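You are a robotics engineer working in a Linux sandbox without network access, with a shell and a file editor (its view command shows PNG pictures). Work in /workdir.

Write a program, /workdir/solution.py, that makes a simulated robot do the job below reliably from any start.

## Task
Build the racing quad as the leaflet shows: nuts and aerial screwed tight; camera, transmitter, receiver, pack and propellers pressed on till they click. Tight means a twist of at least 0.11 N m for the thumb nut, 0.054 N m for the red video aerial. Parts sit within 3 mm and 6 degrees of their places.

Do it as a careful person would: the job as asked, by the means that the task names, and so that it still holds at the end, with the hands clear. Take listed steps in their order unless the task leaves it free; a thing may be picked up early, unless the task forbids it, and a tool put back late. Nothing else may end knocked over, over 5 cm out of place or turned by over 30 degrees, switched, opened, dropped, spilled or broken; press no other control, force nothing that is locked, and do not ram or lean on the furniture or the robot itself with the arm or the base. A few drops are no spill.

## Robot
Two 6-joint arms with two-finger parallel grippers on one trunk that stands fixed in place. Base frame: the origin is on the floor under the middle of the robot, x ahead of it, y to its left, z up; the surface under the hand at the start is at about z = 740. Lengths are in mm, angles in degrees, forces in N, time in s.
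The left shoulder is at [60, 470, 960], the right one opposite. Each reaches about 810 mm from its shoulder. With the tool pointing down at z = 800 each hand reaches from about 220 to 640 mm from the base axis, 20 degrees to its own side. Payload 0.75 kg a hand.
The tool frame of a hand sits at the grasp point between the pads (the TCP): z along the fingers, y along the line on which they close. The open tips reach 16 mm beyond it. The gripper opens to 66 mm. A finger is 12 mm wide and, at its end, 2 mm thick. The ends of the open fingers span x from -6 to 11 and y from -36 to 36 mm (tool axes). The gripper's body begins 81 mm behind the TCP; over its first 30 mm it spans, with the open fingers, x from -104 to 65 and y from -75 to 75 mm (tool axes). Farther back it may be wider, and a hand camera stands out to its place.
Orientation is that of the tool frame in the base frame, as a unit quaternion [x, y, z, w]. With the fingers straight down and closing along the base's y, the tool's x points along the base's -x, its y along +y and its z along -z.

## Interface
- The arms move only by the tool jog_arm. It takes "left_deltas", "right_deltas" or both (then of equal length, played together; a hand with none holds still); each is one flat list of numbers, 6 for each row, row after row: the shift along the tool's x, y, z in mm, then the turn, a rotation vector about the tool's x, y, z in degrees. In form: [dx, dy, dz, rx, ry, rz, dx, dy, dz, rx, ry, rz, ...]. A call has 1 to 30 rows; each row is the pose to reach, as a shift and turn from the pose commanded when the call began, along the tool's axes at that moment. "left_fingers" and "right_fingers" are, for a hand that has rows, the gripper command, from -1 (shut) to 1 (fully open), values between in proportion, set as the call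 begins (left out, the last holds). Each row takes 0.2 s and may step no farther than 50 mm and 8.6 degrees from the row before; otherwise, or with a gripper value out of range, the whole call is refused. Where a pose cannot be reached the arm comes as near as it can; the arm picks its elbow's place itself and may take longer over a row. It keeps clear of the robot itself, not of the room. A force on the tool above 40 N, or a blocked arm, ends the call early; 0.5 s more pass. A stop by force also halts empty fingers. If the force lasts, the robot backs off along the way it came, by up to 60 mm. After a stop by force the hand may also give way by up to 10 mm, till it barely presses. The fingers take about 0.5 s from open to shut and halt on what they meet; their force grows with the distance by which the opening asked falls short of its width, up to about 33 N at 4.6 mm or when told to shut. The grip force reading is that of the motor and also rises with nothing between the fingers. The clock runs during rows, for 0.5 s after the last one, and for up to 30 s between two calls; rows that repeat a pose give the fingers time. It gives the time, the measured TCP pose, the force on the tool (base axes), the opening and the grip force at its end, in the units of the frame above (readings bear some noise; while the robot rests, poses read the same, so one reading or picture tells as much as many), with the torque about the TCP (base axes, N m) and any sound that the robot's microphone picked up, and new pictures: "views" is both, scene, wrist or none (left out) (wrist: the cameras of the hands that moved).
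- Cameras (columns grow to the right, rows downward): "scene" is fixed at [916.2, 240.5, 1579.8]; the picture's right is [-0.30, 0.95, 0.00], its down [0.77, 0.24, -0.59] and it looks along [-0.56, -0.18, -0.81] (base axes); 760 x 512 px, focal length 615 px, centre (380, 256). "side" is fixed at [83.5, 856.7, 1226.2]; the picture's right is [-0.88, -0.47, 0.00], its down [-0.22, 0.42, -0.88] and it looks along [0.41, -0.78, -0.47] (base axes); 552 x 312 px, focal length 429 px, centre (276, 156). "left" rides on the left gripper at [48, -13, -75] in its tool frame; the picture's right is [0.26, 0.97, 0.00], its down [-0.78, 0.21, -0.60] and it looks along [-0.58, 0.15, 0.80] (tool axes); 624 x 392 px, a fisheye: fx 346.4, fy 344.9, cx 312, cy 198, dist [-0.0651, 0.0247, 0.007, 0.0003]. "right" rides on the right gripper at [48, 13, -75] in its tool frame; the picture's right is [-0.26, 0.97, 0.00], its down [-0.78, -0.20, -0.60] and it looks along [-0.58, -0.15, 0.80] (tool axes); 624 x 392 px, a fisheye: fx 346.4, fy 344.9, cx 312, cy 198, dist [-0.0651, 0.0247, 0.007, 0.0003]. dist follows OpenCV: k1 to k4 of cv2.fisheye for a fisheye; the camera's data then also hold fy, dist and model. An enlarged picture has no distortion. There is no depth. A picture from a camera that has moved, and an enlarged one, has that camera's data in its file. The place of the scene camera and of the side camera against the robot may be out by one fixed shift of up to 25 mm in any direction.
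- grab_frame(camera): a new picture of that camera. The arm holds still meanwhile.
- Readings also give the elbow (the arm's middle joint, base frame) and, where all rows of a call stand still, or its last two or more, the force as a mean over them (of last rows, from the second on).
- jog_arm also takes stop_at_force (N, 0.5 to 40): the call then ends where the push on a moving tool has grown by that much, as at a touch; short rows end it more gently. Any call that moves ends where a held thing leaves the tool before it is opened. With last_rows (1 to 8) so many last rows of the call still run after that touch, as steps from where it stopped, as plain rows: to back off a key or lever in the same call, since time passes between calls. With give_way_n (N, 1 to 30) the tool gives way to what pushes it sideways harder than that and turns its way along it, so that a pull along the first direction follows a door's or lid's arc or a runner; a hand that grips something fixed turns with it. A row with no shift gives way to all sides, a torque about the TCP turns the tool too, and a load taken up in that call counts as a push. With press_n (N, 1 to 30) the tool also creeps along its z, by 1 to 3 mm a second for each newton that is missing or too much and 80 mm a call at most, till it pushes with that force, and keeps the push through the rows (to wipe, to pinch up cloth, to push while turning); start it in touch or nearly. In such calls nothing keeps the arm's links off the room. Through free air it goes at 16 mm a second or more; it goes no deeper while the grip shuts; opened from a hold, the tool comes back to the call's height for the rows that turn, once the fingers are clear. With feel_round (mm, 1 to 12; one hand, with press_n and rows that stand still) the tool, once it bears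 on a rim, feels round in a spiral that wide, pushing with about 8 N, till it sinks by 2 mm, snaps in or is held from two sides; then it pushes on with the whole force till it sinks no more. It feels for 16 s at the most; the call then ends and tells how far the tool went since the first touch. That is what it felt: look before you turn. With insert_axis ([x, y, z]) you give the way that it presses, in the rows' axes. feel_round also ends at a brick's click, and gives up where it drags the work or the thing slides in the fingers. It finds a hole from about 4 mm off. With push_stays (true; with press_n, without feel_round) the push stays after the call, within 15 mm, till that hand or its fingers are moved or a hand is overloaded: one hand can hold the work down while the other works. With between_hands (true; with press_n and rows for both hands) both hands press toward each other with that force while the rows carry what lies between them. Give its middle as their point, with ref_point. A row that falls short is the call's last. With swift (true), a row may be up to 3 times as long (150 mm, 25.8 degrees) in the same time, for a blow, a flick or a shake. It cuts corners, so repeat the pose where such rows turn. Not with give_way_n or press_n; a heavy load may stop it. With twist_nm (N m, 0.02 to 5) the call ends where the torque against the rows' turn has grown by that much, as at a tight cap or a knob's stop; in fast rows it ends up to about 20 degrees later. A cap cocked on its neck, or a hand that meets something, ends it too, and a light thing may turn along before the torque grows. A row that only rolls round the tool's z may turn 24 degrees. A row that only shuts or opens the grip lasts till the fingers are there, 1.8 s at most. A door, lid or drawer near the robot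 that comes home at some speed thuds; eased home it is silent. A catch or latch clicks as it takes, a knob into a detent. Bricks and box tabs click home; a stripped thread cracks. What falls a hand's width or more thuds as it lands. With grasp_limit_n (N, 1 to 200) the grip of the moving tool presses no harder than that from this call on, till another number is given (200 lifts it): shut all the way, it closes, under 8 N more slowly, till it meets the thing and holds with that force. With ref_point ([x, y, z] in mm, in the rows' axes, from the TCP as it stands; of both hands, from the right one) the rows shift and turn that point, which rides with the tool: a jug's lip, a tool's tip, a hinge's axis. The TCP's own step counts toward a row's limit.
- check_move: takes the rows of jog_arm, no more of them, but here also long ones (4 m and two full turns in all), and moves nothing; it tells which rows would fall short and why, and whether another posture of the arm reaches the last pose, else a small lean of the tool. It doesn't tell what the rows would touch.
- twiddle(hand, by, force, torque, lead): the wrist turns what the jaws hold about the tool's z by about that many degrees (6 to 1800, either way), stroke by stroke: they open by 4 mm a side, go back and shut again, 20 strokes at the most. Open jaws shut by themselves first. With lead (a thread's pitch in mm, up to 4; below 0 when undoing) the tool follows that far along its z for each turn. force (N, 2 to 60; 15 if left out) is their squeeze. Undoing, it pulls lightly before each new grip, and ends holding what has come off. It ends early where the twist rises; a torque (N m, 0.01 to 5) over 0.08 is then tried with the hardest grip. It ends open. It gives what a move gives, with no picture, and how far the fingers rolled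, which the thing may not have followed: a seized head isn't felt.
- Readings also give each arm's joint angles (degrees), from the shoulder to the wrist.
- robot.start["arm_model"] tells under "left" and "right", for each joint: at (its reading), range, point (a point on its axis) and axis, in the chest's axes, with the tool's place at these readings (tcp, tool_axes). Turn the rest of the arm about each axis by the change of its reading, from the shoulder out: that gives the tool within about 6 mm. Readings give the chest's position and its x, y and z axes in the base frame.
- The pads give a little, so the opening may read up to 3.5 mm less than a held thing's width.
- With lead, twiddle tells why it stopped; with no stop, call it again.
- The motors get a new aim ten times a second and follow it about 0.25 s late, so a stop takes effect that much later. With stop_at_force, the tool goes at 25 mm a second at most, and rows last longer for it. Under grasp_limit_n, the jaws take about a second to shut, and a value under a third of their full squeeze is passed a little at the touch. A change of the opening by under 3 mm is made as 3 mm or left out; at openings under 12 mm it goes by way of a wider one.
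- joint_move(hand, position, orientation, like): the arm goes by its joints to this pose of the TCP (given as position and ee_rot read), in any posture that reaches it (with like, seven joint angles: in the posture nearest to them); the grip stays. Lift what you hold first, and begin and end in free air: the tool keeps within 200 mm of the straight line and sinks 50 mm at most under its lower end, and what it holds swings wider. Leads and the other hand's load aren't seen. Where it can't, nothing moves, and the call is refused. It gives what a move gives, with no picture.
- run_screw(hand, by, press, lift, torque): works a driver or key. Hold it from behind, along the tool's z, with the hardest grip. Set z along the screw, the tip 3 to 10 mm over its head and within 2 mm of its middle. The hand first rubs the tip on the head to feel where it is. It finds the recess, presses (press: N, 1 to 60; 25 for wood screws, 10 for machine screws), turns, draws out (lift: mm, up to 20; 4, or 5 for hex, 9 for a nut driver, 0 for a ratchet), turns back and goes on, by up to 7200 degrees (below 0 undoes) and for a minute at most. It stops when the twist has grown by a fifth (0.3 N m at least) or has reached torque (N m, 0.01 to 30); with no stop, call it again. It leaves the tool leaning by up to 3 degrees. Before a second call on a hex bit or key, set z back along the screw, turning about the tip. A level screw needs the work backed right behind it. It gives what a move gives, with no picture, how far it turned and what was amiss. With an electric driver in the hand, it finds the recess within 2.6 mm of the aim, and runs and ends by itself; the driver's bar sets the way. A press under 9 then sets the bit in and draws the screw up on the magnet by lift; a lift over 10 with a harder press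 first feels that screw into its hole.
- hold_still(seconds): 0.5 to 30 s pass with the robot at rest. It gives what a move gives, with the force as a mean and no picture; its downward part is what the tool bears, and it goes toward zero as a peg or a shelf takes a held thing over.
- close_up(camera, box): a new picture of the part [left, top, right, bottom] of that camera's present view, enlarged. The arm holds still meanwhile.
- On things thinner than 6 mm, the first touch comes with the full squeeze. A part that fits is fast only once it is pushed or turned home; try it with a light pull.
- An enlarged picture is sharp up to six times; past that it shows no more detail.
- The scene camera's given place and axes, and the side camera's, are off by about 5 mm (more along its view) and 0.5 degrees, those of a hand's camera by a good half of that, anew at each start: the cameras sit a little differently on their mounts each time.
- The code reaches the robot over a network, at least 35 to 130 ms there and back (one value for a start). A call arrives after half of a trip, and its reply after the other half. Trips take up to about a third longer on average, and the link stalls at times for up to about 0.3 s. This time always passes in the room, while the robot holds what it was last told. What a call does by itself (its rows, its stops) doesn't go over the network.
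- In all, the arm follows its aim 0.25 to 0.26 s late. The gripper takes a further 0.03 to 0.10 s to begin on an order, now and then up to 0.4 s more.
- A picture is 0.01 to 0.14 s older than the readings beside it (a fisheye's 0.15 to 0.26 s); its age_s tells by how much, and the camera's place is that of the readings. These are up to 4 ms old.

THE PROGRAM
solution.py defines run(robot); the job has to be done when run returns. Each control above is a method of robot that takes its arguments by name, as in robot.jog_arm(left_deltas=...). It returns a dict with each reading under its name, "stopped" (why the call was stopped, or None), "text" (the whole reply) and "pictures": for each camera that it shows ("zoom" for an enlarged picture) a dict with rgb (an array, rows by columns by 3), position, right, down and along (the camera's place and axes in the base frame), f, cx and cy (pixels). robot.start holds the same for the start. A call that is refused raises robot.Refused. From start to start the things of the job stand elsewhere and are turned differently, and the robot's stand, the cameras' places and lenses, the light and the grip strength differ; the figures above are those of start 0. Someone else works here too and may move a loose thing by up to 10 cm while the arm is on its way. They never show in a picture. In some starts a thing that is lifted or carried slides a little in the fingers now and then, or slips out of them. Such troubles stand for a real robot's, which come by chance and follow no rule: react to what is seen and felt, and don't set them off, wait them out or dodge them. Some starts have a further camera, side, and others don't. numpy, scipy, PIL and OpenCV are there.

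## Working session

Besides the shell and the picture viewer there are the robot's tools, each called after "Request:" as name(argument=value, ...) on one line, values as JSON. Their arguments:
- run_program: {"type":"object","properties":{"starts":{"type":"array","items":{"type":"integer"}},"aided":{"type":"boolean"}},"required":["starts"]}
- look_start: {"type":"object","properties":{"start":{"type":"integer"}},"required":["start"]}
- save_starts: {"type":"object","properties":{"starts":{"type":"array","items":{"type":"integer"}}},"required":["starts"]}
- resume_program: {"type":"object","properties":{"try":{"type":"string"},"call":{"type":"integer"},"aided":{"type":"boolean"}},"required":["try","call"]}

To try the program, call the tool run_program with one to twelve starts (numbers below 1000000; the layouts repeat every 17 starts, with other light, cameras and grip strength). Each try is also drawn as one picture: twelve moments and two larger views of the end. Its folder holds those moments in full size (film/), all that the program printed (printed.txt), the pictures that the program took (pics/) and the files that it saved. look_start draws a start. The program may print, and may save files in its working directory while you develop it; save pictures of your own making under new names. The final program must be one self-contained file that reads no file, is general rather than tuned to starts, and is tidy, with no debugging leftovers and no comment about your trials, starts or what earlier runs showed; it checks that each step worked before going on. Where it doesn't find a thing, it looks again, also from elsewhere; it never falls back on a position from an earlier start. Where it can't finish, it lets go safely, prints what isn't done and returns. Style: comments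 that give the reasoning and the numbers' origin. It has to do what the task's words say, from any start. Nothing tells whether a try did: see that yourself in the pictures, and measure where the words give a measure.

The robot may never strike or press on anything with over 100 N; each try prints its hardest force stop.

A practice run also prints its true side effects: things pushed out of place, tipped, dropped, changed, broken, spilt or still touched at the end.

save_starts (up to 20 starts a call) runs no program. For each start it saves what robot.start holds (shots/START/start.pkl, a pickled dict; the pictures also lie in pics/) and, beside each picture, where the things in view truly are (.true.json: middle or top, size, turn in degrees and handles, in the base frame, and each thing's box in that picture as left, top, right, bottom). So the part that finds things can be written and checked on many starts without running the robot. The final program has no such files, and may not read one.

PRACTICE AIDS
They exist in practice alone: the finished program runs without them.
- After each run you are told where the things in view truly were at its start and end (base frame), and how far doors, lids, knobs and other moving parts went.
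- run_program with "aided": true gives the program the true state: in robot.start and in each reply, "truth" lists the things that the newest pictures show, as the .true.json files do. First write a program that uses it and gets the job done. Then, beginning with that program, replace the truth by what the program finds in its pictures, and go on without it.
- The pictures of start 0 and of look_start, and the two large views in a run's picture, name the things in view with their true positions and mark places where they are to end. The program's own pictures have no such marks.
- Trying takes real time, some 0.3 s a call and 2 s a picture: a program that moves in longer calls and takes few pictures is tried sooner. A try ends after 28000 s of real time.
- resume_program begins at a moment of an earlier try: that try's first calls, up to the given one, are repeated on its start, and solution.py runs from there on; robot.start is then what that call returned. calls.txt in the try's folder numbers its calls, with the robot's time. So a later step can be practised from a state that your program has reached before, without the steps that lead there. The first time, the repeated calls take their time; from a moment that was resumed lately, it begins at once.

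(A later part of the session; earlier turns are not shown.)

```bash
cd /workdir; cat dev/logwrap.py dev/show.py dev/lib.py exp/e20.py exp/e16.py build.py dev/ed.py
```

```text
import pickle as _pickle, time as _time, traceback as _tb
LOG=[];_R=[None]
def _f(v):
    return np.round(v,2).tolist() if isinstance(v,(np.ndarray,float,np.floating)) else v
def note(**k):
    LOG.append(dict(k='note',call=_R[0].n,tag=TAG[0],**k))
class _Robot:
    def __init__(s,r): s._r=r;s.start=r.start;s.Refused=r.Refused;s.n=0
    def __getattr__(s,name):
        f=getattr(s._r,name)
        def g(**kw):
            s.n+=1;r=f(**kw)
            e={k:v for k,v in r.items() if k!='pictures' and 'chest' not in k}
            LOG.append(dict(k='call',n=s.n,name=name,kw=kw,r=e))
            if r.get('stopped'): print(f'[{s.n}] STOPPED',r['stopped'][:90])
            for l in r['text'].split('\n'):
                if not l.startswith(('left','right','chest','time')) and name!='close_up' and not r.get('stopped'): print(f'[{s.n}]',l[:100])
            return r
        return g
_zoom,_send=Arm.zoom,Arm.send
def _z(s,*a,**k):
    p=_zoom(s,*a,**k);p.n=s.robot.n;LOG.append(dict(k='pic',n=p.n,side=s.side,q=s.q,width=s.width,pic=p,tag=TAG[0],mount=s.mount));_old.append(LOG[-1])
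    while len(_old)>24: _freeze(_old.pop(0))
    return p
def _freeze(l):
    p=l.pop('pic');l.update(camera=p.camera,f=p.f,cx=p.middle[0],cy=p.middle[1],grey=p.grey,blockers=[b[1] for b in p.blockers])
    if hasattr(p,'host'): l['host']=(p.host.T,p.host.edges,p.host.quality)
def _s(s,aims,**k):
    q0=s.q;r=_send(s,aims,**k);LOG.append(dict(k='send',n=s.robot.n,side=s.side,q0=q0,q=s.q,aim=np.array(aims[-1]),way=s.way.copy(),tool=s.tool,force=s.force,width=s.width,tag=TAG[0],t=s.reply['time_s'],by=_tb.extract_stack(limit=2)[0].name));return r
Arm.zoom,Arm.send=_z,_s
TAG=[''];_old=[]
import fcntl as _fc,ctypes as _ct,os as _os,random as _rd
_trim=_ct.CDLL(None).malloc_trim;_trim(0);_fa=find_all
def find_all(*a):
    try: f=open(f'/tmp/lock{_rd.randrange(3)}','a')
    except OSError: return _fa(*a)
    with f:
        _fc.flock(f,_fc.LOCK_EX);r=_fa(*a);_trim(0);return r
_G={k:v for k,v in globals().items() if isinstance(v,Kind)};_G.update({k+'.shape':v.shape for k,v in _G.items()})
class _P(_pickle.Pickler):
    def persistent_id(s,o):
        if o is _R[0]: return 'robot'
        return next((k for k,v in _G.items() if v is o),None) if isinstance(o,(Kind,Shape)) else None
    def reducer_override(s,o):
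        if isinstance(o,type) and globals().get(o.__name__) is o and o.__name__ in _MINE: return eval,(f'__import__("builtins")._CLS["{o.__name__}"]',)
        return NotImplemented
class _U(_pickle.Unpickler):
    def persistent_load(s,k): return _R[0] if k=='robot' else _G[k]
_MINE={k:v for k,v in globals().items() if isinstance(v,type) and v.__module__==Arm.__module__}
import builtins as _b,gzip as _gz;_b._CLS=_MINE
def checkpoint(state,name):
    with _gz.open(f'ckpt_{_R[0].n}.pkl','wb',1) as f: _P(f).dump(state)
    _trim(0);B=state[0].bench;note(what='state',name=name,things=[(t.kind.name,t.T,bool(t.seat)) for t in [B.base]+B.things])
    _pickle.dump([l for l in LOG if 'pic' not in l],open('log.pkl','wb'))
def restore(path):
    _R[0].n=int(path.split('_')[-1][:-4]);return _U(_gz.open(path)).load()
np.set_printoptions(precision=2,suppress=True,linewidth=200)
def logged(run):
    def r(robot):
        _R[0]=_Robot(robot)
        try: run(_R[0])
        except Exception: print(_tb.format_exc())
        finally:
            for l in _old: _freeze(l)
            _pickle.dump(LOG,open('log.pkl','wb'));print('cpu',round(_time.process_time()),'MB',__import__('resource').getrusage(0).ru_maxrss//1000)
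    return r
exec(open('/workdir/dev/lib.py').read())
def notes(R,lo=0,hi=1e9,what=None):
    for n in R.notes:
        if lo<=n['call']<=hi and n['what']!='state' and (what is None or n['what'] in what):
            d={k:(np.round(v,2).tolist() if isinstance(v,(np.ndarray,float,np.floating)) else v) for k,v in n.items() if k not in('k','tag','what','T','call','in_hand','n')}
            if 'in_hand' in n: d['ih']=np.round(np.r_[np.degrees(log_rot(n['in_hand'][:3,:3])),n['in_hand'][:3,3]],1).tolist()
            if 'misses' in d and len(d['misses'])>2: m=n['misses'];d['misses']=np.round(np.r_[m[0],np.abs(m).max(0)],2).tolist()
            print(n['call'],n['what'],' '.join(f'{k}={v}' for k,v in d.items()).replace(', ',' '))
KINDS={k.name:k for k in KIT+[BASE]}
def overlay(R,n,size=400,crop=False,plain=False):
    p=R.pic(n);l=next(l for l in R.pics if l['n']==n);items=[]
    for m in R.notes:
        if m.get('n')==n and 'T' in m: items.append((KINDS[m['kind']].shape,m['T']))
    im=draw(p,[] if plain else items,size=size,crop=crop);cv2.putText(im,str(n),(4,16),0,.55,(0,255,255),2);return im
def sheet(R,ns,cols=3,size=400,**k): mont([overlay(R,n,size,**k) for n in ns],'pics/m.png',cols,1)
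if __name__=='__main__':
    R=Run(sys.argv[1]);a=sys.argv[2:]
    if a and a[0]=='p': sheet(R,[int(x) for x in a[1:]],min(3,len(a)-1),420 if len(a)>3 else 624)
    elif a and a[0]=='r': sheet(R,[int(x) for x in a[1:]],min(3,len(a)-1),420 if len(a)>3 else 624,plain=True)
    else: notes(R,*[int(x) for x in a[:2]],what=a[2].split(',') if len(a)>2 else None)
import os,sys,glob,pickle,json,time
os.environ['OMP_NUM_THREADS']='1';os.environ['OPENBLAS_NUM_THREADS']='1'
sys.path.insert(0,'/workdir');sys.path.insert(0,'/workdir/dev')
for _f in sorted(glob.glob('/workdir/src/*.py')): exec(compile(open(_f).read(),_f,'exec'))
np.set_printoptions(precision=2,suppress=True,linewidth=200)
from mont import mont
def draw(pic,items,others=(),im=None,crop=None,size=None):
    """items: [(shape,T)] -> BGR picture with outline points (green found, red not)"""
    im=pic.rgb[:,:,::-1].copy() if im is None else im;allp=[]
    for sh,T in items:
        l=outline(sh,T,pic,others,900)
        if len(l['index'])<6: continue
        w=max(.35,.9/np.median(l['scale']));o,m=edges_near(pic,l,2.5*w);s=(np.minimum(1.5*m,1)*np.exp(-.5*(o/w)**2)).max(1)
        for p,k in zip(l['pixels'],s): cv2.circle(im,(int(p[0]*16),int(p[1]*16)),7,(0,255,0) if k>.4 else (255,0,255),-1,cv2.LINE_AA,4)
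        allp.append(l['pixels'])
    if crop and allp:
        P=np.concatenate(allp);c=(P.min(0)+P.max(0))/2;h=min(311,(P.max(0)-P.min(0)).max()/2+15);c=np.clip(c,h,623-h)
        im=im[int(c[1]-h):int(c[1]+h),int(c[0]-h):int(c[0]+h)]
    if size: im=cv2.resize(im,(size,size),interpolation=cv2.INTER_AREA if im.shape[0]>size else cv2.INTER_CUBIC)
    return im
def err(A,B): return np.r_[np.degrees(log_rot(A[:3,:3]@B[:3,:3].T)),A[:3,3]-B[:3,3]]
class Run:
    """a try's log and pictures"""
    def __init__(s,name):
        s.dir=sorted(glob.glob(f'/workdir/runs/{name}*'),key=len)[0];s.L=pickle.load(open(s.dir+'/log.pkl','rb'));s.pics=[l for l in s.L if l['k']=='pic'];s.notes=[l for l in s.L if l['k']=='note']
        ns=[l['n'] for l in s.L if l['k']=='call' and l['name']=='close_up'];s.files=dict(zip(ns,sorted(glob.glob(s.dir+'/pics/*_zoom.png'),key=lambda f:int(f.split('/')[-1].split('_')[0]))[-len(ns):]));s.sends=[l for l in s.L if l['k']=='send'];s.calls=[l for l in s.L if l['k']=='call']
    def pic(s,l):
        if isinstance(l,int): l=next(p for p in s.pics if p['n']==l)
        p=Picture(dict(l,rgb=cv2.imread(s.files[l['n']])[:,:,::-1].copy()),l['camera'].copy(),l['grey']);p.q,p.width,p.side,p.n,p.tag=l['q'],l['width'],l['side'],l['n'],l['tag']
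        if l['blockers']: p.blockers=[(FINGERS[s],T,1.0) for s,T in zip((-1,1),l['blockers'])]
        return p
WHERE={0:(384.0,242.7),1:(351.1,27.0),2:(359.6,258.3),3:(320.3,149.2),4:(359.1,214.2),5:(304.6,179.5),6:(352.2,3.4),7:(285.3,42.9),8:(382.9,229.6),9:(336.8,105.0),10:(417.2,265.7),11:(285.2,43.9),12:(334.2,111.3),13:(378.0,176.6),14:(346.0,67.8),15:(283.9,50.1),16:(380.4,246.8)}
def layout(robot):
    p=robot.start['left_position'];z={7:1053.8,11:1045.7}
    return min(WHERE,key=lambda k:norm(np.subtract(p[:2],WHERE[k]))+(abs(p[2]-z[k])/4 if k in z else 0))
A_,B_,C_=[6,8,13,14,15],[8,10,11,12],[0,1,2,3,16,17,18,19]
TODO={0:A_,9:A_,6:A_,13:A_,7:B_,15:B_,5:B_,2:B_,1:C_,3:C_,10:C_}
def run(robot):
    lay=layout(robot);print('layout',lay)
    b=Builder(robot);TAG[0]='begin'
    if not b.begin(): return print('no begin')
    print('missing',[t.kind.name for t in b.bench.things if t.T is None])
    seats=b.seats();checkpoint((b,seats),'begin');TAG[0]='clear'
    if 0 in TODO[lay]: b.clear_site(seats[:4])
    for i in TODO[lay]:
        s=seats[i]
        if b.arms[0].robot.n>800: break
        if s.host is None: continue
        TAG[0]=s.name
        try: ok=b.fill(s)
        except Exception:
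            print(_tb.format_exc());ok=False
            for a in b.arms:
                if a.held: b.drop_off(a)
        print(s.name,'OK' if ok else 'FAILED',s.done,'clicks',b.clicks);checkpoint((b,seats),s.name)
    for a in b.arms: b.park(a)
def run(robot):
    b=Builder(robot);TAG[0]='begin'
    if not b.begin(): return print('no begin')
    print('missing',[t.kind.name for t in b.bench.things if t.T is None])
    seats=b.seats();checkpoint((b,seats),'begin');TAG[0]='clear';b.clear_site(seats[:4])
    for s in seats:
        TAG[0]=s.name;ok=b.bring(b.choose(s),s);print(s.name,'OK' if ok else 'FAILED');checkpoint((b,seats),s.name)
        if not ok: break
    for a in b.arms: b.park(a)
"""build.py [experiment file]: solution.py = src/*.py (+ the experiment, with logging)"""
import glob,sys
s=''.join(open(f).read() for f in sorted(glob.glob('/workdir/src/*.py')))
if len(sys.argv)>1: s+='\n'+open('/workdir/dev/logwrap.py').read()+'\n'+open(sys.argv[1]).read()+'\n'+'run=logged(run)\n'
else: s=s.rstrip()+'\n'
open('/workdir/solution.py','w').write(s);compile(s,'solution.py','exec')
def sub(f,a,b):
    f='/workdir/src/'+next(n for n in __import__('os').listdir('/workdir/src') if n.startswith(f+'_'))
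    s=open(f).read();assert s.count(a)==1,(f,a,s.count(a));open(f,'w').write(s.replace(a,b))
def cut(f,a,b,new):
    "replace from the start of a up to (not including) b"
    f='/workdir/src/'+next(n for n in __import__('os').listdir('/workdir/src') if n.startswith(f+'_'))
    s=open(f).read();assert s.count(a)==1,(f,a,s.count(a));i=s.index(a);j=s.index(b,i+1) if b else len(s);open(f,'w').write(s[:i]+new+s[j:])
```

```bash
cd /workdir; cat runs/020_start13/printed.txt | cut -c1-150 | head -80; python3 dev/show.py 020_start13 0 2000 aim,engage,stroke,check,push,grip | cut -c1-200 | tail -70
```

```text
layout 13
missing []
transmitter True ('left', 17.4, False) 103
transmitter True ('left', 13.1, False) 126
transmitter True ('right', 6.2, True) 144
[179] heard: snap
transmitter OK True clicks 1
top plate True ('left', 3.9, False) 187
top plate True ('right', 0.8, True) 206
top plate OK True clicks 1
receiver True ('left', 6.8, True) 253
[286] heard: snap
receiver OK True clicks 2
pack True ('right', 0.3, True) 302
pack True ('right', 0.6, True) 491
pack True ('right', 0.8, True) 656
[729] heard: snap
pack OK True clicks 3
aerial True ('right', 1.3, True) 742
aerial True None 905
aerial True None 915
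aerial True None 925
aerial True None 935
aerial True ('right', 6.3, True) 945
[988] heard: pop
aerial True ('right', 5.5, True) 1452
aerial FAILED False clicks 2
cpu 151 MB 421
589 aim misses=[-0.0 -0.6 -0.82 0.04 0.65 0.95] tries=3
591 engage misses=[0.97 0.31 7.41 1.01 0.36 7.55] reading=7.38 force=[0.9 0.7 2.6]
597 aim misses=[0.06 0.07 -0.51 0.07 0.1 0.63] tries=0
599 engage misses=[-0.98 0.3 6.83 1.11 0.49 6.98] reading=7.15 force=[-1.3 -2.0 3.6]
607 aim misses=[-0.62 0.48 0.25 0.62 0.49 0.28] tries=0
616 aim misses=[0.43 0.82 -0.91 0.44 0.83 0.98] tries=1
629 aim misses=[-0.18 -0.7 -0.18 0.2 0.72 0.44] tries=2
631 engage misses=[1.73 0.26 6.19 1.82 0.38 6.21] reading=6.42 force=[1.0 1.1 1.6]
644 check q=0.43 misses=[1.82 0.16 2.81 1.96 0.24 4.85] turn=4.84 tilt=4.83
664 grip width=33.1 expected=34.0
680 aim misses=[0.97 -0.63 0.19 1.02 0.69 0.8] tries=0
687 aim misses=[-0.19 -0.03 0.6 0.33 0.22 0.67] tries=1
689 engage misses=[1.33 0.31 6.73 1.36 0.36 6.86] reading=6.75 force=[-0.6 -1.6 4.0]
695 aim misses=[0.43 0.74 0.45 0.48 0.81 0.54] tries=0
698 aim misses=[0.19 -0.27 -0.87 0.2 0.29 0.95] tries=1
700 engage misses=[-0.08 0.26 6.48 0.14 0.35 6.68] reading=6.53 force=[-0.2 0.8 4.4]
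714 aim misses=[0.94 0.68 0.92 1.03 0.81 1.01] tries=0
721 aim misses=[-0.8 0.17 -0.69 0.85 0.23 0.85] tries=1
724 aim misses=[0.45 0.5 -0.04 0.48 0.54 0.07] tries=2
726 engage misses=[0.15 0.23 4.76 0.25 0.36 4.94] reading=5.27 force=[-0.6 0.4 6.6]
750 grip width=16.6 expected=18.0
762 aim misses=[[-0.19 -0.37 0.87]] tries=0
764 engage misses=[[1.36 1.6 7.02]] reading=6.97 force=[-0.6 -0.1 7.5]
775 aim misses=[[0.98 -0.31 1.38]] tries=0
778 aim misses=[[-0.03 -0.18 -0.2]] tries=1
780 engage misses=[[2.03 1.29 6.64]] reading=7.22 force=[0.4 0.3 8.8]
794 aim misses=[[0.54 0.56 -0.46]] tries=0
803 aim misses=[[1.18 0.23 -0.3]] tries=1
808 aim misses=[[0.46 0.13 0.76]] tries=2
810 engage misses=[[-0.23 1.09 6.92]] reading=6.92 force=[-0.7 -0.4 4.2]
822 aim misses=[[-0.12 0.48 0.94]] tries=0
824 engage misses=[[0.55 2.44 6.83]] reading=6.69 force=[-1.8 -1.6 3.1]
836 aim misses=[[0.37 0.84 0.64]] tries=0
847 aim misses=[[0.25 -0.45 -0.58]] tries=1
849 engage misses=[[0.81 1.4 6.59]] reading=6.52 force=[2.1 2.1 9.0]
863 aim misses=[[0.22 -0.2 0.69]] tries=0
865 engage misses=[[2.73 1.65 6.25]] reading=5.89 force=[1.8 1.2 10.7]
879 aim misses=[[1.68 -0.04 3.03]] tries=0
953 grip width=16.6 expected=18.0
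970 aim misses=[[0.21 0.73 0.08]] tries=0
975 aim misses=[[0.33 0.41 -0.35]] tries=1
977 engage misses=[[0.23 0.3 1.51]] reading=1.64 force=[0.6 0.6 1.6]
979 stroke side=right lean=35.32 degrees=110
1136 check q=0.72 misses=[[-0.23 -3.09 0.63]] turn=1.15 tilt=0.44
1147 stroke side=right lean=40.31 degrees=120
1320 check q=0.73 misses=[[-0.32 -0.09 -1.02]] turn=1.2 tilt=1.0
1320 stroke side=right lean=40.31 degrees=120
1397 check q=0.73 misses=[[-0.45 -0.16 -1.05]] turn=1.3 tilt=0.99
1397 stroke side=right lean=40.3 degrees=120
1442 check q=0.03 misses=[[1.2 0.3 0.04]] turn=1.9 tilt=1.9
1461 grip width=16.6 expected=18.0
1478 aim misses=[[0.24 -2.06 -1.24]] tries=0
1487 aim misses=[[-0.29 0.91 0.05]] tries=1
1498 aim misses=[[-0.29 0.52 -0.33]] tries=2
1500 engage misses=[[-0.71 0.8 5.16]] reading=5.2 force=[-2.3 -1.0 5.1]
1504 aim misses=[[0.56 -0.3 0.17]] tries=0
1511 aim misses=[[-0.44 -0.52 -0.29]] tries=1
1514 aim misses=[[0.03 -0.28 -0.07]] tries=2
1516 engage misses=[[0.21 0.43 5.39]] reading=5.4 force=[-1.2 0.0 3.6]
1520 aim misses=[[0.78 -0.79 -0.18]] tries=0
1523 aim misses=[[-0.12 -0.17 0.3]] tries=1
1525 engage misses=[[-0.62 0.25 5.28]] reading=5.34 force=[-1.5 -0.7 4.9]
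1535 aim misses=[[-0.28 -1.04 -0.01]] tries=0
1544 aim misses=[[-0.34 0.27 -0.89]] tries=1
1546 engage misses=[[-0.49 1.38 5.19]] reading=5.32 force=[-1.2 -1.2 3.4]
1556 aim misses=[[0.07 -1.15 -0.33]] tries=0
1561 aim misses=[[-0.21 -0.11 -0.33]] tries=1
1563 engage misses=[[-1.39 0.1 5.1]] reading=5.25 force=[-0.6 -2.0 5.1]
1565 stroke side=right lean=40.3 degrees=120
1582 check q=0.1 misses=[[-1.96 -0.37 3.17]] turn=3.34 tilt=3.34
```

```bash
cd /workdir; python3 dev/show.py 020_start13 p 762 764 778 780 975 977 >/dev/null; cp pics/m.png pics/m1.png; cat dev/t_turn.py; python3 dev/t_turn.py 020_start13 977 1450 3 | cut -c1-210 | head -90
```

```text
exec(open('/workdir/dev/lib.py').read())
R=Run(sys.argv[1]);lo,hi=int(sys.argv[2]),int(sys.argv[3]);C={c['n']:c for c in R.calls};ev=int(sys.argv[4]) if len(sys.argv)>4 else 1;k=0
for n in R.notes:
    if not lo<=n['call']<=hi: continue
    if n['what']=='stroke': print(n['call'],'stroke',n['side'],round(n['lean']),n['degrees']);side=n['side']
    if n['what']=='check': print(n['call'],'check q%.2f'%n['q'],n['misses'][0],'tilt %.0f'%n['tilt'])
    if n['what']=='turn':
        k+=1
        if k%ev: continue
        r=C[n['call']]['r'];T=r['truth'];name='thumb' if n['tag'][0]=='t' else 'red vi'
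        p=np.array(r[side+'_position']);t=min((t for t in T if t['name'].startswith(name)),key=lambda t:norm(t['centre']-p),default=None);h=[x for x in T if x['name'].startswith('top pl' if name=='thumb' else 'video t')]
        print(n['call'],'left %.0f step %.0f tw %.2f w%.1f gf%.0f'%(n['left'],n['step'],n['twist'],n['width'],r[side+'_grip_force']),'F',n['force'].round().astype(int),'miss',n['miss'].round(1),'off',n['off'].round(1),t and (np.array(t['centre']).astype(int),int(t['yaw']),t['tilt']),h and (np.array(h[0]['centre']).astype(int),int(h[0]['yaw'])),r.get('heard') or '')
979 stroke right 35 110
998 left 1110 step 110 tw -0.03 w17.0 gf12 F [-4 -5  0] miss [ 0.6  0.3 -0.3] off [ 1.7 -0.1 -1.5] (array([556, -50, 817]), 20, 1) (array([552, -50, 773]), -92) 
1010 left 780 step 110 tw -0.09 w16.8 gf13 F [1 2 3] miss [0.  0.5 0.3] off [ 1.7  0.3 -0.9] (array([556, -50, 816]), 58, 1) (array([552, -50, 773]), -91) 
1022 left 450 step 110 tw -0.02 w17.0 gf12 F [-3 -5  1] miss [-0.2 -0.  -0. ] off [ 1.7 -0.1  0.1] (array([556, -50, 815]), 92, 1) (array([552, -50, 773]), -92) 
1034 left 150 step 80 tw 0.01 w16.8 gf12 F [-2 -2  0] miss [ 0.6 -0.1 -0. ] off [ 0.8 -0.4 -0.1] (array([555, -51, 815]), 161, 1) (array([552, -51, 773]), -92) 
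1040 left 105 step 15 tw -0.04 w17.0 gf13 F [ 2  1 -1] miss [-0.  -0.4  1.1] off [0.2 0.3 0.2] (array([555, -51, 815]), 116, 1) (array([552, -51, 773]), -92) 
1043 left 60 step 15 tw -0.01 w17.0 gf13 F [-3 -3  2] miss [-0.  -0.4  1.1] off [ 0.9 -0.3 -0.2] (array([555, -51, 815]), 71, 0) (array([552, -51, 773]), -92) 
1049 left 25 step 15 tw -0.03 w16.8 gf16 F [ 5  4 -2] miss [ 0.6  1.1 -0.7] off [ 0.3  1.4 -0.1] (array([556, -51, 815]), 37, 0) (array([552, -51, 773]), -92) 
1052 left -20 step 15 tw -0.07 w16.8 gf16 F [-2 -2  0] miss [ 0.6  1.1 -0.7] off [-0.1 -0.1 -0.6] (array([554, -51, 815]), -7, 2) (array([552, -51, 773]), -92) 
1055 left -65 step 15 tw -0.14 w16.8 gf16 F [-2 -4 -1] miss [ 0.6  1.1 -0.7] off [ 1.8 -1.1 -1.6] (array([555, -51, 815]), -16, 1) (array([552, -52, 773]), -93) 
1061 left -100 step 15 tw -0.06 w16.8 gf16 F [3 2 0] miss [-0.2 -0.2  1. ] off [ 0.9 -0.  -0.7] (array([556, -52, 814]), -17, 0) (array([552, -52, 773]), -93) 
1064 left -145 step 15 tw -0.15 w16.8 gf16 F [-2 -3  1] miss [-0.2 -0.2  1. ] off [-0.  -1.6 -1.8] (array([555, -52, 815]), -17, 0) (array([552, -52, 773]), -93) 
1067 left -180 step 5 tw -0.17 w16.6 gf15 F [ 0 -1 -1] miss [-0.2 -0.2  1. ] off [ 1.8 -1.6 -2.5] (array([556, -51, 815]), -17, 1) (array([552, -52, 773]), -93) 
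1073 left -225 step 15 tw -0.06 w16.8 gf16 F [ 2  0 -2] miss [ 0.4 -0.2 -0.7] off [ 0.4 -1.  -2.3] (array([556, -52, 815]), -17, 1) (array([552, -52, 773]), -94) 
1076 left -270 step 15 tw -0.13 w16.8 gf16 F [-3 -4 -1] miss [ 0.4 -0.2 -0.7] off [ 0.9 -2.2 -3. ] (array([556, -53, 815]), -17, 0) (array([552, -53, 773]), -94) 
1082 left -305 step 15 tw -0.00 w17.0 gf14 F [3 2 0] miss [ 1.2 -0.   1. ] off [ 1.1  1.2 -0.3] (array([556, -52, 815]), -18, 1) (array([552, -53, 773]), -94) 
1085 left -350 step 15 tw -0.09 w16.8 gf12 F [-2 -2  0] miss [ 1.2 -0.   1. ] off [ 1.  -1.  -1.8] (array([556, -53, 815]), -18, 1) (array([552, -53, 773]), -94) 
1088 left -395 step 15 tw -0.14 w17.0 gf13 F [-3 -3 -1] miss [ 1.2 -0.   1. ] off [ 1.6 -2.3 -3.1] (array([556, -52, 815]), -18, 1) (array([552, -53, 773]), -94) 
1100 left -430 step 15 tw -0.04 w16.8 gf17 F [ 3  2 -2] miss [-1.3  0.9 -0.7] off [ 0.8 -1.  -3.5] (array([556, -53, 815]), -18, 0) (array([552, -53, 773]), -94) 
1103 left -475 step 15 tw -0.12 w16.8 gf15 F [-2 -3 -2] miss [-1.3  0.9 -0.7] off [-0.1 -2.4 -3.8] (array([556, -53, 815]), -18, 1) (array([552, -53, 773]), -94) 
1106 left -510 step 5 tw -0.13 w16.8 gf14 F [-2 -5  0] miss [-1.3  0.9 -0.7] off [ 2.3 -2.8 -4.3] (array([556, -53, 815]), -18, 1) (array([552, -53, 773]), -95) 
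1112 left -555 step 15 tw -0.05 w16.8 gf16 F [3 2 0] miss [0.3 0.2 0.1] off [ 2.  -0.6 -1.9] (array([556, -53, 815]), -18, 0) (array([552, -53, 773]), -94) 
1115 left -600 step 15 tw -0.13 w16.8 gf16 F [-2 -4  0] miss [0.3 0.2 0.1] off [ 1.2 -2.7 -2.9] (array([555, -53, 815]), -18, 1) (array([552, -53, 773]), -94) 
1121 left -635 step 15 tw -0.16 w16.8 gf17 F [4 1 1] miss [0.2 0.6 0.3] off [0.7 1.4 0.2] (array([556, -53, 815]), -18, 0) (array([552, -53, 773]), -95) 
1124 left -680 step 15 tw -0.12 w16.8 gf15 F [-1 -2  1] miss [0.2 0.6 0.3] off [ 1.7 -1.1 -1.4] (array([556, -53, 815]), -18, 1) (array([552, -53, 773]), -94) 
1127 left -725 step 15 tw -0.14 w16.8 gf16 F [-2 -3  1] miss [0.2 0.6 0.3] off [ 3.1 -2.4 -2.2] (array([556, -52, 815]), -18, 1) (array([552, -53, 773]), -95) 
1136 check q0.72 [-0.23 -3.09  0.63] tilt 0
1147 stroke right 40 120
1160 left 1200 step 120 tw -0.05 w17.0 gf12 F [-4 -6 -2] miss [ 1.4 -0.2  0.1] off [ 0.5  1.  -3.2] (array([556, -53, 815]), -18, 1) (array([552, -53, 773]), -95) 
1172 left 840 step 120 tw -0.12 w16.6 gf11 F [-3 -4 -2] miss [ 0.4  0.  -1.3] off [ 0.8  1.  -3.9] (array([556, -53, 815]), -18, 1) (array([552, -53, 773]), -94) 
1196 left 480 step 120 tw -0.16 w16.6 gf12 F [-3 -4 -1] miss [ 0.3 -1.  -3.1] off [ 0.1  1.2 -4. ] (array([556, -53, 815]), -18, 1) (array([552, -53, 773]), -95) 
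1214 left 150 step 90 tw -0.14 w17.0 gf13 F [-2 -3 -2] miss [-0.6  0.2 -1.9] off [-3.4 -0.2 -4.6] (array([556, -53, 815]), -18, 0) (array([552, -53, 773]), -94) 
1220 left 105 step 15 tw -0.06 w16.8 gf16 F [ 2  1 -1] miss [ 0.5  0.1 -0.3] off [-0.3  0.6 -2.1] (array([556, -53, 815]), -18, 0) (array([552, -53, 773]), -95) 
1223 left 60 step 15 tw -0.13 w16.8 gf16 F [-3 -2 -1] miss [ 0.5  0.1 -0.3] off [-2.1  0.2 -2.4] (array([556, -53, 815]), -18, 0) (array([552, -53, 773]), -95) 
1229 left 15 step 15 tw -0.07 w17.0 gf12 F [ 3  2 -2] miss [ 0.9 -0.  -0.9] off [ 0.1  1.2 -1.8] (array([556, -53, 815]), -18, 1) (array([552, -53, 773]), -95) 
1232 left -30 step 15 tw -0.12 w16.8 gf16 F [ 3  2 -3] miss [ 0.9 -0.  -0.9] off [-1.3  0.1 -2.9] (array([556, -53, 815]), -18, 0) (array([552, -53, 773]), -95) 
1235 left -75 step 15 tw -0.13 w16.8 gf16 F [-1 -4 -2] miss [ 0.9 -0.  -0.9] off [-2.4  0.6 -3. ] (array([555, -53, 815]), -18, 1) (array([552, -53, 773]), -94) 
1241 left -120 step 15 tw -0.10 w16.8 gf15 F [ 5  3 -2] miss [-1.2  0.5 -1.4] off [-0.3 -0.  -2.1] (array([556, -53, 815]), -18, 0) (array([552, -53, 773]), -95) 
1244 left -165 step 15 tw -0.13 w16.8 gf16 F [-2 -3 -2] miss [-1.2  0.5 -1.4] off [-2.7 -0.6 -3.2] (array([555, -54, 815]), -18, 1) (array([552, -53, 773]), -95) 
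1247 left -210 step 15 tw -0.10 w16.6 gf15 F [-4 -6 -1] miss [-1.2  0.5 -1.4] off [ 0.3  1.  -3.2] (array([556, -53, 815]), -18, 1) (array([552, -53, 773]), -95) 
1259 left -255 step 15 tw -0.09 w16.8 gf15 F [ 3  2 -1] miss [-0.4 -0.8 -3.3] off [-1.2 -0.7 -4. ] (array([556, -53, 815]), -18, 0) (array([552, -53, 773]), -95) 
1262 left -300 step 15 tw -0.15 w16.8 gf17 F [-2 -3 -2] miss [-0.4 -0.8 -3.3] off [-2.7 -0.  -4. ] (array([556, -53, 815]), -18, 0) (array([552, -53, 773]), -95) 
1268 left -345 step 15 tw -0.10 w16.8 gf17 F [ 5  2 -4] miss [-0.5 -0.6 -1.8] off [-0.2  0.6 -2.6] (array([556, -53, 815]), -18, 0) (array([552, -53, 773]), -95) 
1271 left -390 step 15 tw -0.05 w16.8 gf16 F [ 1  1 -2] miss [-0.5 -0.6 -1.8] off [-1.8 -0.2 -3.7] (array([555, -53, 815]), -18, 1) (array([552, -53, 773]), -94) 
1274 left -435 step 15 tw -0.03 w16.8 gf16 F [-2 -4 -2] miss [-0.5 -0.6 -1.8] off [-2.1  0.7 -3.9] (array([556, -53, 815]), -18, 1) (array([552, -53, 773]), -95) 
1284 left -480 step 15 tw -0.07 w16.6 gf14 F [ 3  2 -1] miss [-0.7 -0.5 -2.2] off [-0.4  0.1 -3.1] (array([556, -53, 815]), -18, 0) (array([552, -53, 773]), -95) 
1287 left -525 step 15 tw -0.13 w16.8 gf16 F [-3 -4 -2] miss [-0.7 -0.5 -2.2] off [-2.8 -0.7 -3.9] (array([555, -54, 815]), -18, 1) (array([552, -53, 773]), -95) 
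1290 left -570 step 15 tw -0.07 w16.8 gf16 F [1 2 2] miss [-0.7 -0.5 -2.2] off [ 0.2  1.5 -4.1] (array([556, -52, 814]), -18, 1) (array([552, -53, 773]), -94) 
1296 left -615 step 15 tw -0.09 w16.8 gf16 F [ 3  1 -2] miss [-0.5 -1.3 -1.2] off [-0.3  0.3 -3.7] (array([556, -53, 815]), -18, 0) (array([552, -53, 773]), -95) 
1299 left -660 step 15 tw -0.14 w16.8 gf16 F [-3 -4 -2] miss [-0.5 -1.3 -1.2] off [-2.5 -0.2 -3.9] (array([556, -53, 815]), -18, 0) (array([552, -53, 773]), -95) 
1305 left -705 step 15 tw -0.09 w17.0 gf13 F [ 4  1 -1] miss [-0.2  0.2 -1.7] off [ 0.6  1.2 -3.1] (array([556, -53, 815]), -18, 1) (array([552, -53, 773]), -95) 
1308 left -750 step 15 tw -0.08 w16.8 gf16 F [ 1  2 -2] miss [-0.2  0.2 -1.7] off [-1.   0.2 -4.2] (array([556, -53, 815]), -18, 0) (array([552, -53, 773]), -95) 
1311 left -795 step 15 tw -0.07 w16.8 gf16 F [-2 -3 -1] miss [-0.2  0.2 -1.7] off [-1.5  0.7 -4.1] (array([556, -53, 815]), -18, 0) (array([552, -53, 773]), -95) 
1320 check q0.73 [-0.32 -0.09 -1.02] tilt 1
1320 stroke right 40 120
1331 left -30 step 15 tw -0.05 w16.8 gf12 F [4 3 0] miss [ 2.3 -2.4 39.3] off [-0.2  1.3 -1.3] (array([556, -53, 815]), -18, 1) (array([552, -53, 773]), -95) 
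1334 left -75 step 15 tw -0.08 w17.0 gf13 F [-1 -2 -1] miss [ 2.3 -2.4 39.3] off [-1.7 -0.1 -1.9] (array([555, -53, 815]), -18, 1) (array([552, -53, 773]), -94) 
1337 left -120 step 15 tw -0.11 w16.8 gf12 F [0 1 1] miss [ 2.3 -2.4 39.3] off [ 1.3  0.2 -2.5] (array([556, -53, 815]), -18, 1) (array([552, -53, 773]), -95) 
1345 left -165 step 15 tw -0.12 w16.8 gf16 F [3 3 0] miss [ 2.5 -0.6  1. ] off [-0.6  0.4 -1.8] (array([556, -53, 815]), -18, 0) (array([552, -53, 773]), -95) 
1348 left -210 step 15 tw -0.09 w16.8 gf16 F [-2 -1 -2] miss [ 2.5 -0.6  1. ] off [-2.1 -0.2 -2.3] (array([555, -53, 815]), -18, 1) (array([552, -53, 773]), -94) 
1356 left -255 step 15 tw -0.04 w17.0 gf16 F [ 5  3 -1] miss [2.  0.1 0.9] off [ 0.4  1.1 -2.5] (array([556, -52, 815]), -18, 1) (array([552, -53, 773]), -95) 
1359 left -300 step 15 tw -0.10 w16.8 gf16 F [ 2  2 -3] miss [2.  0.1 0.9] off [-0.8  0.4 -4.2] (array([556, -53, 815]), -18, 1) (array([552, -53, 773]), -95) 
1362 left -345 step 15 tw -0.17 w16.8 gf16 F [-1 -1 -1] miss [2.  0.1 0.9] off [-0.9  0.9 -3.4] (array([556, -53, 815]), -18, 1) (array([552, -53, 773]), -95) 
1368 left -390 step 15 tw -0.11 w16.6 gf15 F [4 2 0] miss [ 0.6  0.3 -0.5] off [ 0.1  1.6 -2.3] (array([556, -53, 815]), -18, 1) (array([552, -53, 773]), -95) 
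1371 left -435 step 15 tw -0.09 w16.8 gf17 F [-2 -1 -3] miss [ 0.6  0.3 -0.5] off [-2.  -0.4 -2.8] (array([555, -53, 815]), -18, 1) (array([552, -53, 773]), -95) 
1374 left -480 step 15 tw -0.18 w16.8 gf16 F [-4 -6 -2] miss [ 0.6  0.3 -0.5] off [ 1.2  0.8 -2.7] (array([556, -52, 815]), -18, 1) (array([552, -53, 773]), -95) 
1380 left -525 step 15 tw -0.04 w16.6 gf15 F [2 1 0] miss [-0.1 -0.3 -0.8] off [-0.1  1.2 -2.1] (array([556, -53, 815]), -18, 1) (array([552, -53, 773]), -95) 
1383 left -570 step 15 tw -0.18 w16.8 gf16 F [-3 -3 -2] miss [-0.1 -0.3 -0.8] off [-1.1  0.3 -2.5] (array([556, -53, 815]), -18, 0) (array([552, -53, 773]), -95) 
1397 check q0.73 [-0.45 -0.16 -1.05] tilt 1
1397 stroke right 40 120
1406 left -15 step 15 tw -0.11 w17.0 gf17 F [5 1 1] miss [ 3.4 -1.6 42.3] off [ 0.5  2.6 -1.2] (array([557, -52, 815]), -18, 2) (array([552, -53, 773]), -94) 
1409 left -60 step 15 tw -0.04 w16.8 gf16 F [ 3  2 -4] miss [ 3.4 -1.6 42.3] off [-1.   0.7 -2.5] (array([556, -53, 815]), -18, 1) (array([552, -53, 773]), -95) 
1412 left -105 step 15 tw 0.02 w16.8 gf16 F [-3 -2  0] miss [ 3.4 -1.6 42.3] off [-0.3  0.6 -1.6] (array([556, -53, 815]), -18, 1) (array([552, -53, 774]), -95) 
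1424 left -150 step 15 tw -0.08 w16.8 gf12 F [ 3  2 -3] miss [3.1 0.7 3. ] off [-0.7 -0.5 -8.3] (array([556, -53, 815]), -18, 1) (array([552, -53, 773]), -95) 
1427 left -195 step 15 tw -0.00 w16.8 gf16 F [-2 -1  0] miss [3.1 0.7 3. ] off [-1.8  1.1 -1.3] (array([557, -51, 822]), -18, 0) (array([553, -51, 780]), -95) 
1430 left -240 step 15 tw -0.01 w16.8 gf16 F [-2 -5 -1] miss [3.1 0.7 3. ] off [1.8 2.8 3. ] (array([561, -52, 826]), -63, 0) (array([558, -49, 784]), -140) 
1442 check q0.03 [1.2  0.3  0.04] tilt 2
```

View /workdir/pics/m1.png

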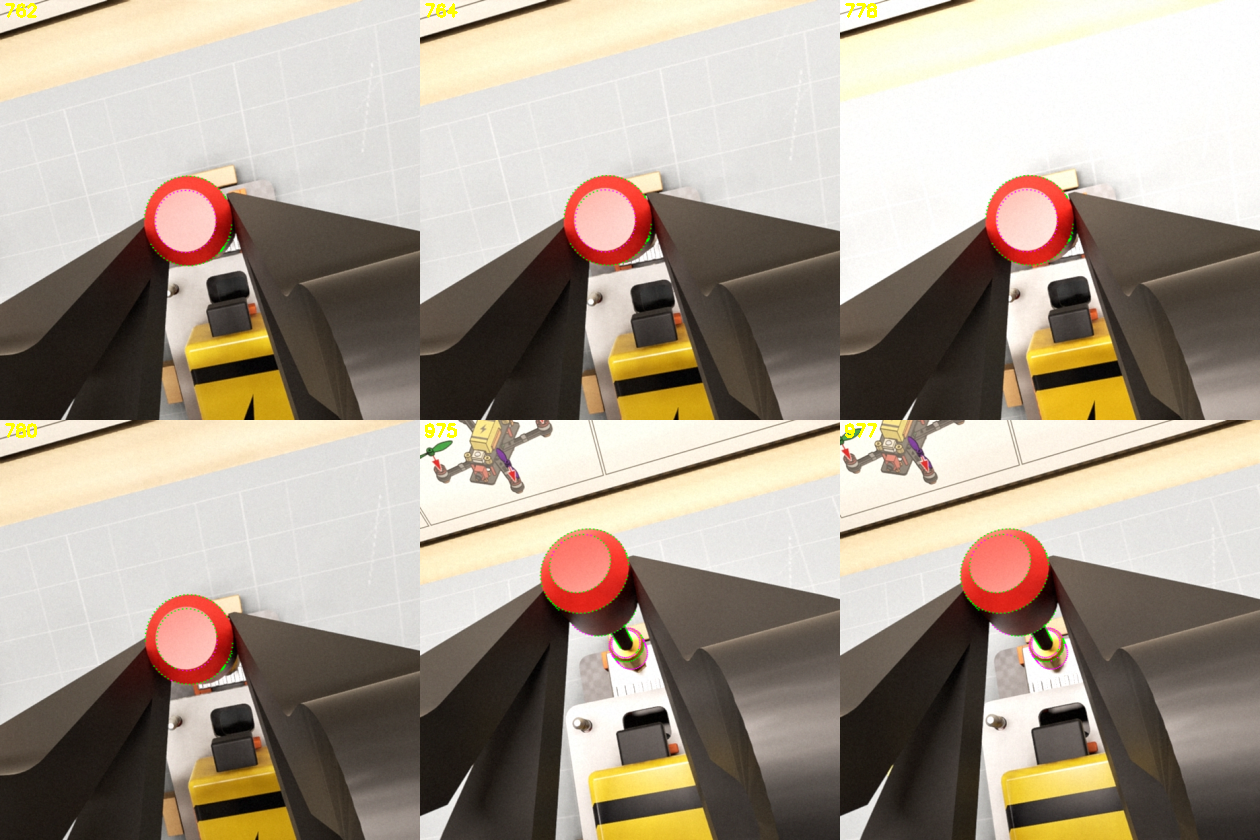

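```bash
cd /workdir; python3 dev/t_turn.py 020_start13 977 1092 1 | cut -c1-150 | sed 's/(array(//; s/miss \[[^]]*\]//'; cat runs/020_start9/printed.txt | cut -c1-130 | head -70
```

```text
979 stroke right 35 110
988 left 1330 step 110 tw -0.05 w16.8 gf12 F [-4 -5  1]  off [ 1.   0.5 -2.4] [557, -50, 818]), -122, 1) (array([552, -50,
994 left 1220 step 110 tw -0.06 w16.8 gf13 F [0 0 2]  off [ 1.2 -0.  -2.5] [556, -50, 817]), 129, 1) (array([552, -50, 773
998 left 1110 step 110 tw -0.03 w17.0 gf12 F [-4 -5  0]  off [ 1.7 -0.1 -1.5] [556, -50, 817]), 20, 1) (array([552, -50, 7
1002 left 1000 step 110 tw 0.03 w17.0 gf12 F [-3 -5  0]  off [ 1.7 -0.1 -0.9] [556, -50, 817]), -88, 1) (array([552, -50, 
1006 left 890 step 110 tw -0.06 w17.0 gf12 F [-3 -4  0]  off [ 2.  -0.1 -0.3] [557, -50, 816]), 164, 1) (array([552, -50, 
1010 left 780 step 110 tw -0.09 w16.8 gf13 F [1 2 3]  off [ 1.7  0.3 -0.9] [556, -50, 816]), 58, 1) (array([552, -50, 773]), 
1014 left 670 step 110 tw 0.01 w17.0 gf13 F [-4 -5  2]  off [ 2. -0.  0.] [556, -50, 816]), -52, 1) (array([552, -50, 773]
1018 left 560 step 110 tw 0.05 w16.8 gf13 F [-3 -4  0]  off [ 1.8 -0.4 -1.5] [556, -50, 816]), -159, 1) (array([552, -51, 
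1022 left 450 step 110 tw -0.02 w17.0 gf12 F [-3 -5  1]  off [ 1.7 -0.1  0.1] [556, -50, 815]), 92, 1) (array([552, -50, 7
1026 left 340 step 110 tw -0.03 w17.0 gf12 F [1 1 2]  off [ 2.5 -0.5  0. ] [556, -50, 815]), -15, 1) (array([552, -50, 773]),
1030 left 230 step 110 tw 0.01 w17.0 gf13 F [-3 -4  1]  off [2.1 0.  0.5] [556, -50, 815]), -122, 1) (array([552, -50, 773
1034 left 150 step 80 tw 0.01 w16.8 gf12 F [-2 -2  0]  off [ 0.8 -0.4 -0.1] [555, -51, 815]), 161, 1) (array([552, -51, 77
1038 left 135 step 15 tw -0.00 w17.0 gf13 F [4 3 1]  off [0.8 1.4 0.5] [556, -50, 815]), 146, 1) (array([552, -51, 773]), 
1039 left 120 step 15 tw 0.01 w17.0 gf13 F [5 4 0]  off [0.3 0.4 0.2] [556, -51, 815]), 131, 0) (array([552, -51, 773]), -
1040 left 105 step 15 tw -0.04 w17.0 gf13 F [ 2  1 -1]  off [0.2 0.3 0.2] [555, -51, 815]), 116, 1) (array([552, -51, 773]
1041 left 90 step 15 tw 0.07 w17.0 gf12 F [0 0 0]  off [ 1.1  0.2 -0.3] [556, -51, 815]), 101, 0) (array([552, -50, 773]),
1042 left 75 step 15 tw 0.02 w17.0 gf13 F [-2 -2  1]  off [ 0.6 -0.6 -0.1] [555, -51, 815]), 86, 1) (array([552, -51, 773]
1043 left 60 step 15 tw -0.01 w17.0 gf13 F [-3 -3  2]  off [ 0.9 -0.3 -0.2] [555, -51, 815]), 71, 0) (array([552, -51, 773
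1044 left 45 step 15 tw -0.04 w17.0 gf13 F [-4 -4  1]  off [ 1.8  0.3 -0.2] [556, -50, 815]), 57, 1) (array([552, -50, 773
1045 left 40 step 5 tw 0.02 w17.0 gf12 F [-3 -3  0]  off [ 1.7 -0.2 -0.2] [556, -50, 815]), 51, 1) (array([552, -50, 773])
1049 left 25 step 15 tw -0.03 w16.8 gf16 F [ 5  4 -2]  off [ 0.3  1.4 -0.1] [556, -51, 815]), 37, 0) (array([552, -51, 773
1050 left 10 step 15 tw -0.01 w16.8 gf16 F [4 2 0]  off [ 0.2  1.  -0.6] [555, -51, 815]), 22, 1) (array([552, -51, 773]),
1051 left -5 step 15 tw -0.04 w16.8 gf16 F [ 3  2 -2]  off [ 0.3  0.8 -0.7] [555, -51, 815]), 7, 1) (array([552, -51, 773]
1052 left -20 step 15 tw -0.07 w16.8 gf16 F [-2 -2  0]  off [-0.1 -0.1 -0.6] [554, -51, 815]), -7, 2) (array([552, -51, 77
1053 left -35 step 15 tw -0.07 w16.8 gf16 F [-2 -2  1]  off [ 0.3 -1.  -0.9] [554, -52, 815]), -16, 2) (array([552, -51, 7
1054 left -50 step 15 tw -0.09 w16.8 gf16 F [-2 -4  0]  off [ 1.2 -0.8 -1.4] [555, -51, 815]), -16, 1) (array([552, -51, 7
1055 left -65 step 15 tw -0.14 w16.8 gf16 F [-2 -4 -1]  off [ 1.8 -1.1 -1.6] [555, -51, 815]), -16, 1) (array([552, -52, 7
1056 left -70 step 5 tw -0.14 w16.8 gf16 F [-2 -4  1]  off [ 2.8 -1.2 -1.7] [556, -51, 815]), -17, 1) (array([552, -52, 77
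1060 left -85 step 15 tw -0.08 w16.8 gf17 F [5 3 1]  off [0.4 0.4 0.1] [556, -52, 814]), -17, 0) (array([552, -52, 773]), 
1061 left -100 step 15 tw -0.06 w16.8 gf16 F [3 2 0]  off [ 0.9 -0.  -0.7] [556, -52, 814]), -17, 0) (array([552, -52, 773
1062 left -115 step 15 tw -0.07 w16.8 gf17 F [ 4  1 -1]  off [ 0.8 -0.2 -1.3] [556, -52, 815]), -17, 0) (array([552, -52, 
1063 left -130 step 15 tw -0.08 w16.8 gf16 F [-1 -2  0]  off [ 0.  -1.2 -1.4] [555, -52, 815]), -17, 0) (array([552, -52, 
1064 left -145 step 15 tw -0.15 w16.8 gf16 F [-2 -3  1]  off [-0.  -1.6 -1.8] [555, -52, 815]), -17, 0) (array([552, -52, 
1065 left -160 step 15 tw -0.13 w17.0 gf16 F [-3 -5  2]  off [ 0.3 -1.3 -2. ] [556, -52, 815]), -17, 1) (array([552, -52, 
1066 left -175 step 15 tw -0.20 w16.8 gf16 F [-3 -3  1]  off [ 1.4 -1.7 -2.4] [556, -52, 815]), -17, 1) (array([552, -52, 
1067 left -180 step 5 tw -0.17 w16.6 gf15 F [ 0 -1 -1]  off [ 1.8 -1.6 -2.5] [556, -51, 815]), -17, 1) (array([552, -52, 7
1071 left -195 step 15 tw -0.16 w16.8 gf16 F [3 2 0]  off [ 0.5  1.1 -1.1] [556, -52, 815]), -17, 1) (array([552, -52, 773
1072 left -210 step 15 tw -0.12 w16.8 gf16 F [5 3 0]  off [ 0.6  0.2 -1.7] [556, -52, 815]), -17, 1) (array([552, -52, 773
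1073 left -225 step 15 tw -0.06 w16.8 gf16 F [ 2  0 -2]  off [ 0.4 -1.  -2.3] [556, -52, 815]), -17, 1) (array([552, -52, 
1074 left -240 step 15 tw -0.08 w16.8 gf16 F [-1 -3  0]  off [-0.2 -2.1 -2.3] [556, -52, 815]), -17, 1) (array([552, -53, 
1075 left -255 step 15 tw -0.06 w16.8 gf16 F [-1 -2  0]  off [-0.2 -2.7 -2.7] [556, -53, 815]), -17, 0) (array([552, -53, 
1076 left -270 step 15 tw -0.13 w16.8 gf16 F [-3 -4 -1]  off [ 0.9 -2.2 -3. ] [556, -53, 815]), -17, 0) (array([552, -53, 
1077 left -285 step 15 tw -0.12 w16.8 gf16 F [-4 -4  0]  off [ 2.5 -2.4 -3. ] [556, -52, 815]), -18, 1) (array([552, -53, 
1078 left -290 step 5 tw -0.11 w16.8 gf16 F [-4 -6  1]  off [ 2.8 -2.6 -3.2] [556, -52, 815]), -17, 1) (array([552, -53, 7
1082 left -305 step 15 tw -0.00 w17.0 gf14 F [3 2 0]  off [ 1.1  1.2 -0.3] [556, -52, 815]), -18, 1) (array([552, -53, 773
1083 left -320 step 15 tw -0.07 w17.0 gf13 F [5 3 0]  off [ 1.5  0.5 -0.8] [556, -52, 815]), -18, 1) (array([552, -53, 773
1084 left -335 step 15 tw -0.07 w17.0 gf13 F [ 4  1 -1]  off [ 1.6 -0.7 -1.7] [556, -53, 815]), -18, 1) (array([552, -53, 
1085 left -350 step 15 tw -0.09 w16.8 gf12 F [-2 -2  0]  off [ 1.  -1.  -1.8] [556, -53, 815]), -18, 1) (array([552, -53, 
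1086 left -365 step 15 tw -0.09 w16.8 gf13 F [-2 -4  1]  off [ 1.  -2.1 -2.1] [556, -53, 815]), -18, 0) (array([552, -53, 
1087 left -380 step 15 tw -0.08 w17.0 gf13 F [-2 -2  0]  off [ 0.5 -2.2 -2.5] [555, -52, 815]), -18, 1) (array([552, -53, 
1088 left -395 step 15 tw -0.14 w17.0 gf13 F [-3 -3 -1]  off [ 1.6 -2.3 -3.1] [556, -52, 815]), -18, 1) (array([552, -53, 
1089 left -400 step 5 tw -0.11 w16.8 gf13 F [-4 -6 -1]  off [ 2.1 -2.2 -3.1] [556, -52, 815]), -18, 1) (array([552, -52, 7
layout 9
missing []
transmitter True ('left', 20.2, False) 53
transmitter True ('right', 17.0, False) 75
transmitter True ('right', 10.3, True) 97
[131] heard: snap
transmitter OK True clicks 1
top plate True ('left', 5.3, False) 139
top plate True ('right', 1.6, True) 158
top plate OK True clicks 1
receiver True ('left', 12.3, False) 207
receiver True ('right', 4.7, True) 229
[315] heard: snap
receiver OK True clicks 2
pack True ('right', 4.7, True) 326
pack True ('right', 4.8, False) 343
pack True None 375
pack True None 383
pack True None 391
pack True None 399
pack True None 407
pack True None 415
pack FAILED False clicks 2
aerial True ('right', 1.7, True) 425
aerial True ('right', 1.7, True) 511
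aerial True ('right', 1.6, True) 525
aerial True ('right', 1.7, True) 539
[586] heard: pop
aerial OK False clicks 1
cpu 106 MB 396
```

```bash
cd /workdir; grep -n "twist_nm\|twiddle" -r runs/01[6-9]*/solution.py runs/0*_start14/solution.py exp | cut -c1-220 | head; ls runs | tr '\n' ' '; python3 dev/show.py 020_start9 326 380 | cut -c1-200
```

```text
runs/019_start0/solution.py:2641:            r=arm.robot.twiddle(hand=arm.side,by=by,torque=tq,lead=1.);arm.read(r);say(arm,f'tw {by} {tq}',r['time_s'],tru(arm,name,mid))
runs/019_start11/solution.py:2641:            r=arm.robot.twiddle(hand=arm.side,by=by,torque=tq,lead=1.);arm.read(r);say(arm,f'tw {by} {tq}',r['time_s'],tru(arm,name,mid))
runs/019_start14/solution.py:2641:            r=arm.robot.twiddle(hand=arm.side,by=by,torque=tq,lead=1.);arm.read(r);say(arm,f'tw {by} {tq}',r['time_s'],tru(arm,name,mid))
runs/019_start4/solution.py:2641:            r=arm.robot.twiddle(hand=arm.side,by=by,torque=tq,lead=1.);arm.read(r);say(arm,f'tw {by} {tq}',r['time_s'],tru(arm,name,mid))
runs/019_start14/solution.py:2641:            r=arm.robot.twiddle(hand=arm.side,by=by,torque=tq,lead=1.);arm.read(r);say(arm,f'tw {by} {tq}',r['time_s'],tru(arm,name,mid))
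exp/e17.py:36:            r=arm.robot.twiddle(hand=arm.side,by=by,torque=tq,lead=1.);arm.read(r);say(arm,f'tw {by} {tq}',r['time_s'],tru(arm,name,mid))
002_start1 003_start1 004_start0 005_start0 006_start3 006_start4 006_start6 006_start9 007_start3 008_start3 009_start5 010_start5 011_start12 012_start12 013_start3 014_start17 014_start18 014_start19 014_start21 014_start22 014_start23 014_start24 014_start25 015_start26 015_start27 015_start28 015_start29 015_start30 015_start31 015_start32 015_start33 016_start2 017_start0 017_start13 017_start2 017_start6 018_start0 019_start0 019_start11 019_start14 019_start4 020_start0 020_start1 020_start10 020_start13 020_start15 020_start2 020_start3 020_start5 020_start6 020_start7 020_start9 329 hover q=0.82 off=[0.0 -0.0 0.0 0.04 -0.07 -0.18]
333 grip width=38.3 expected=34.0
339 sight q=0.85 off=[-0.0 0.0 -0.0 -0.09 -0.03 -0.12]
345 hover q=0.85 off=[-0.0 -0.0 -0.0 0.02 0.13 -0.15]
351 grip width=30.2 expected=34.0
361 sight q=0.81 off=[0.0 -0.0 -0.0 -0.12 0.05 0.03]
379 sight q=0.77 off=[-0.0 0.0 0.0 0.07 -0.01 -0.03]
```

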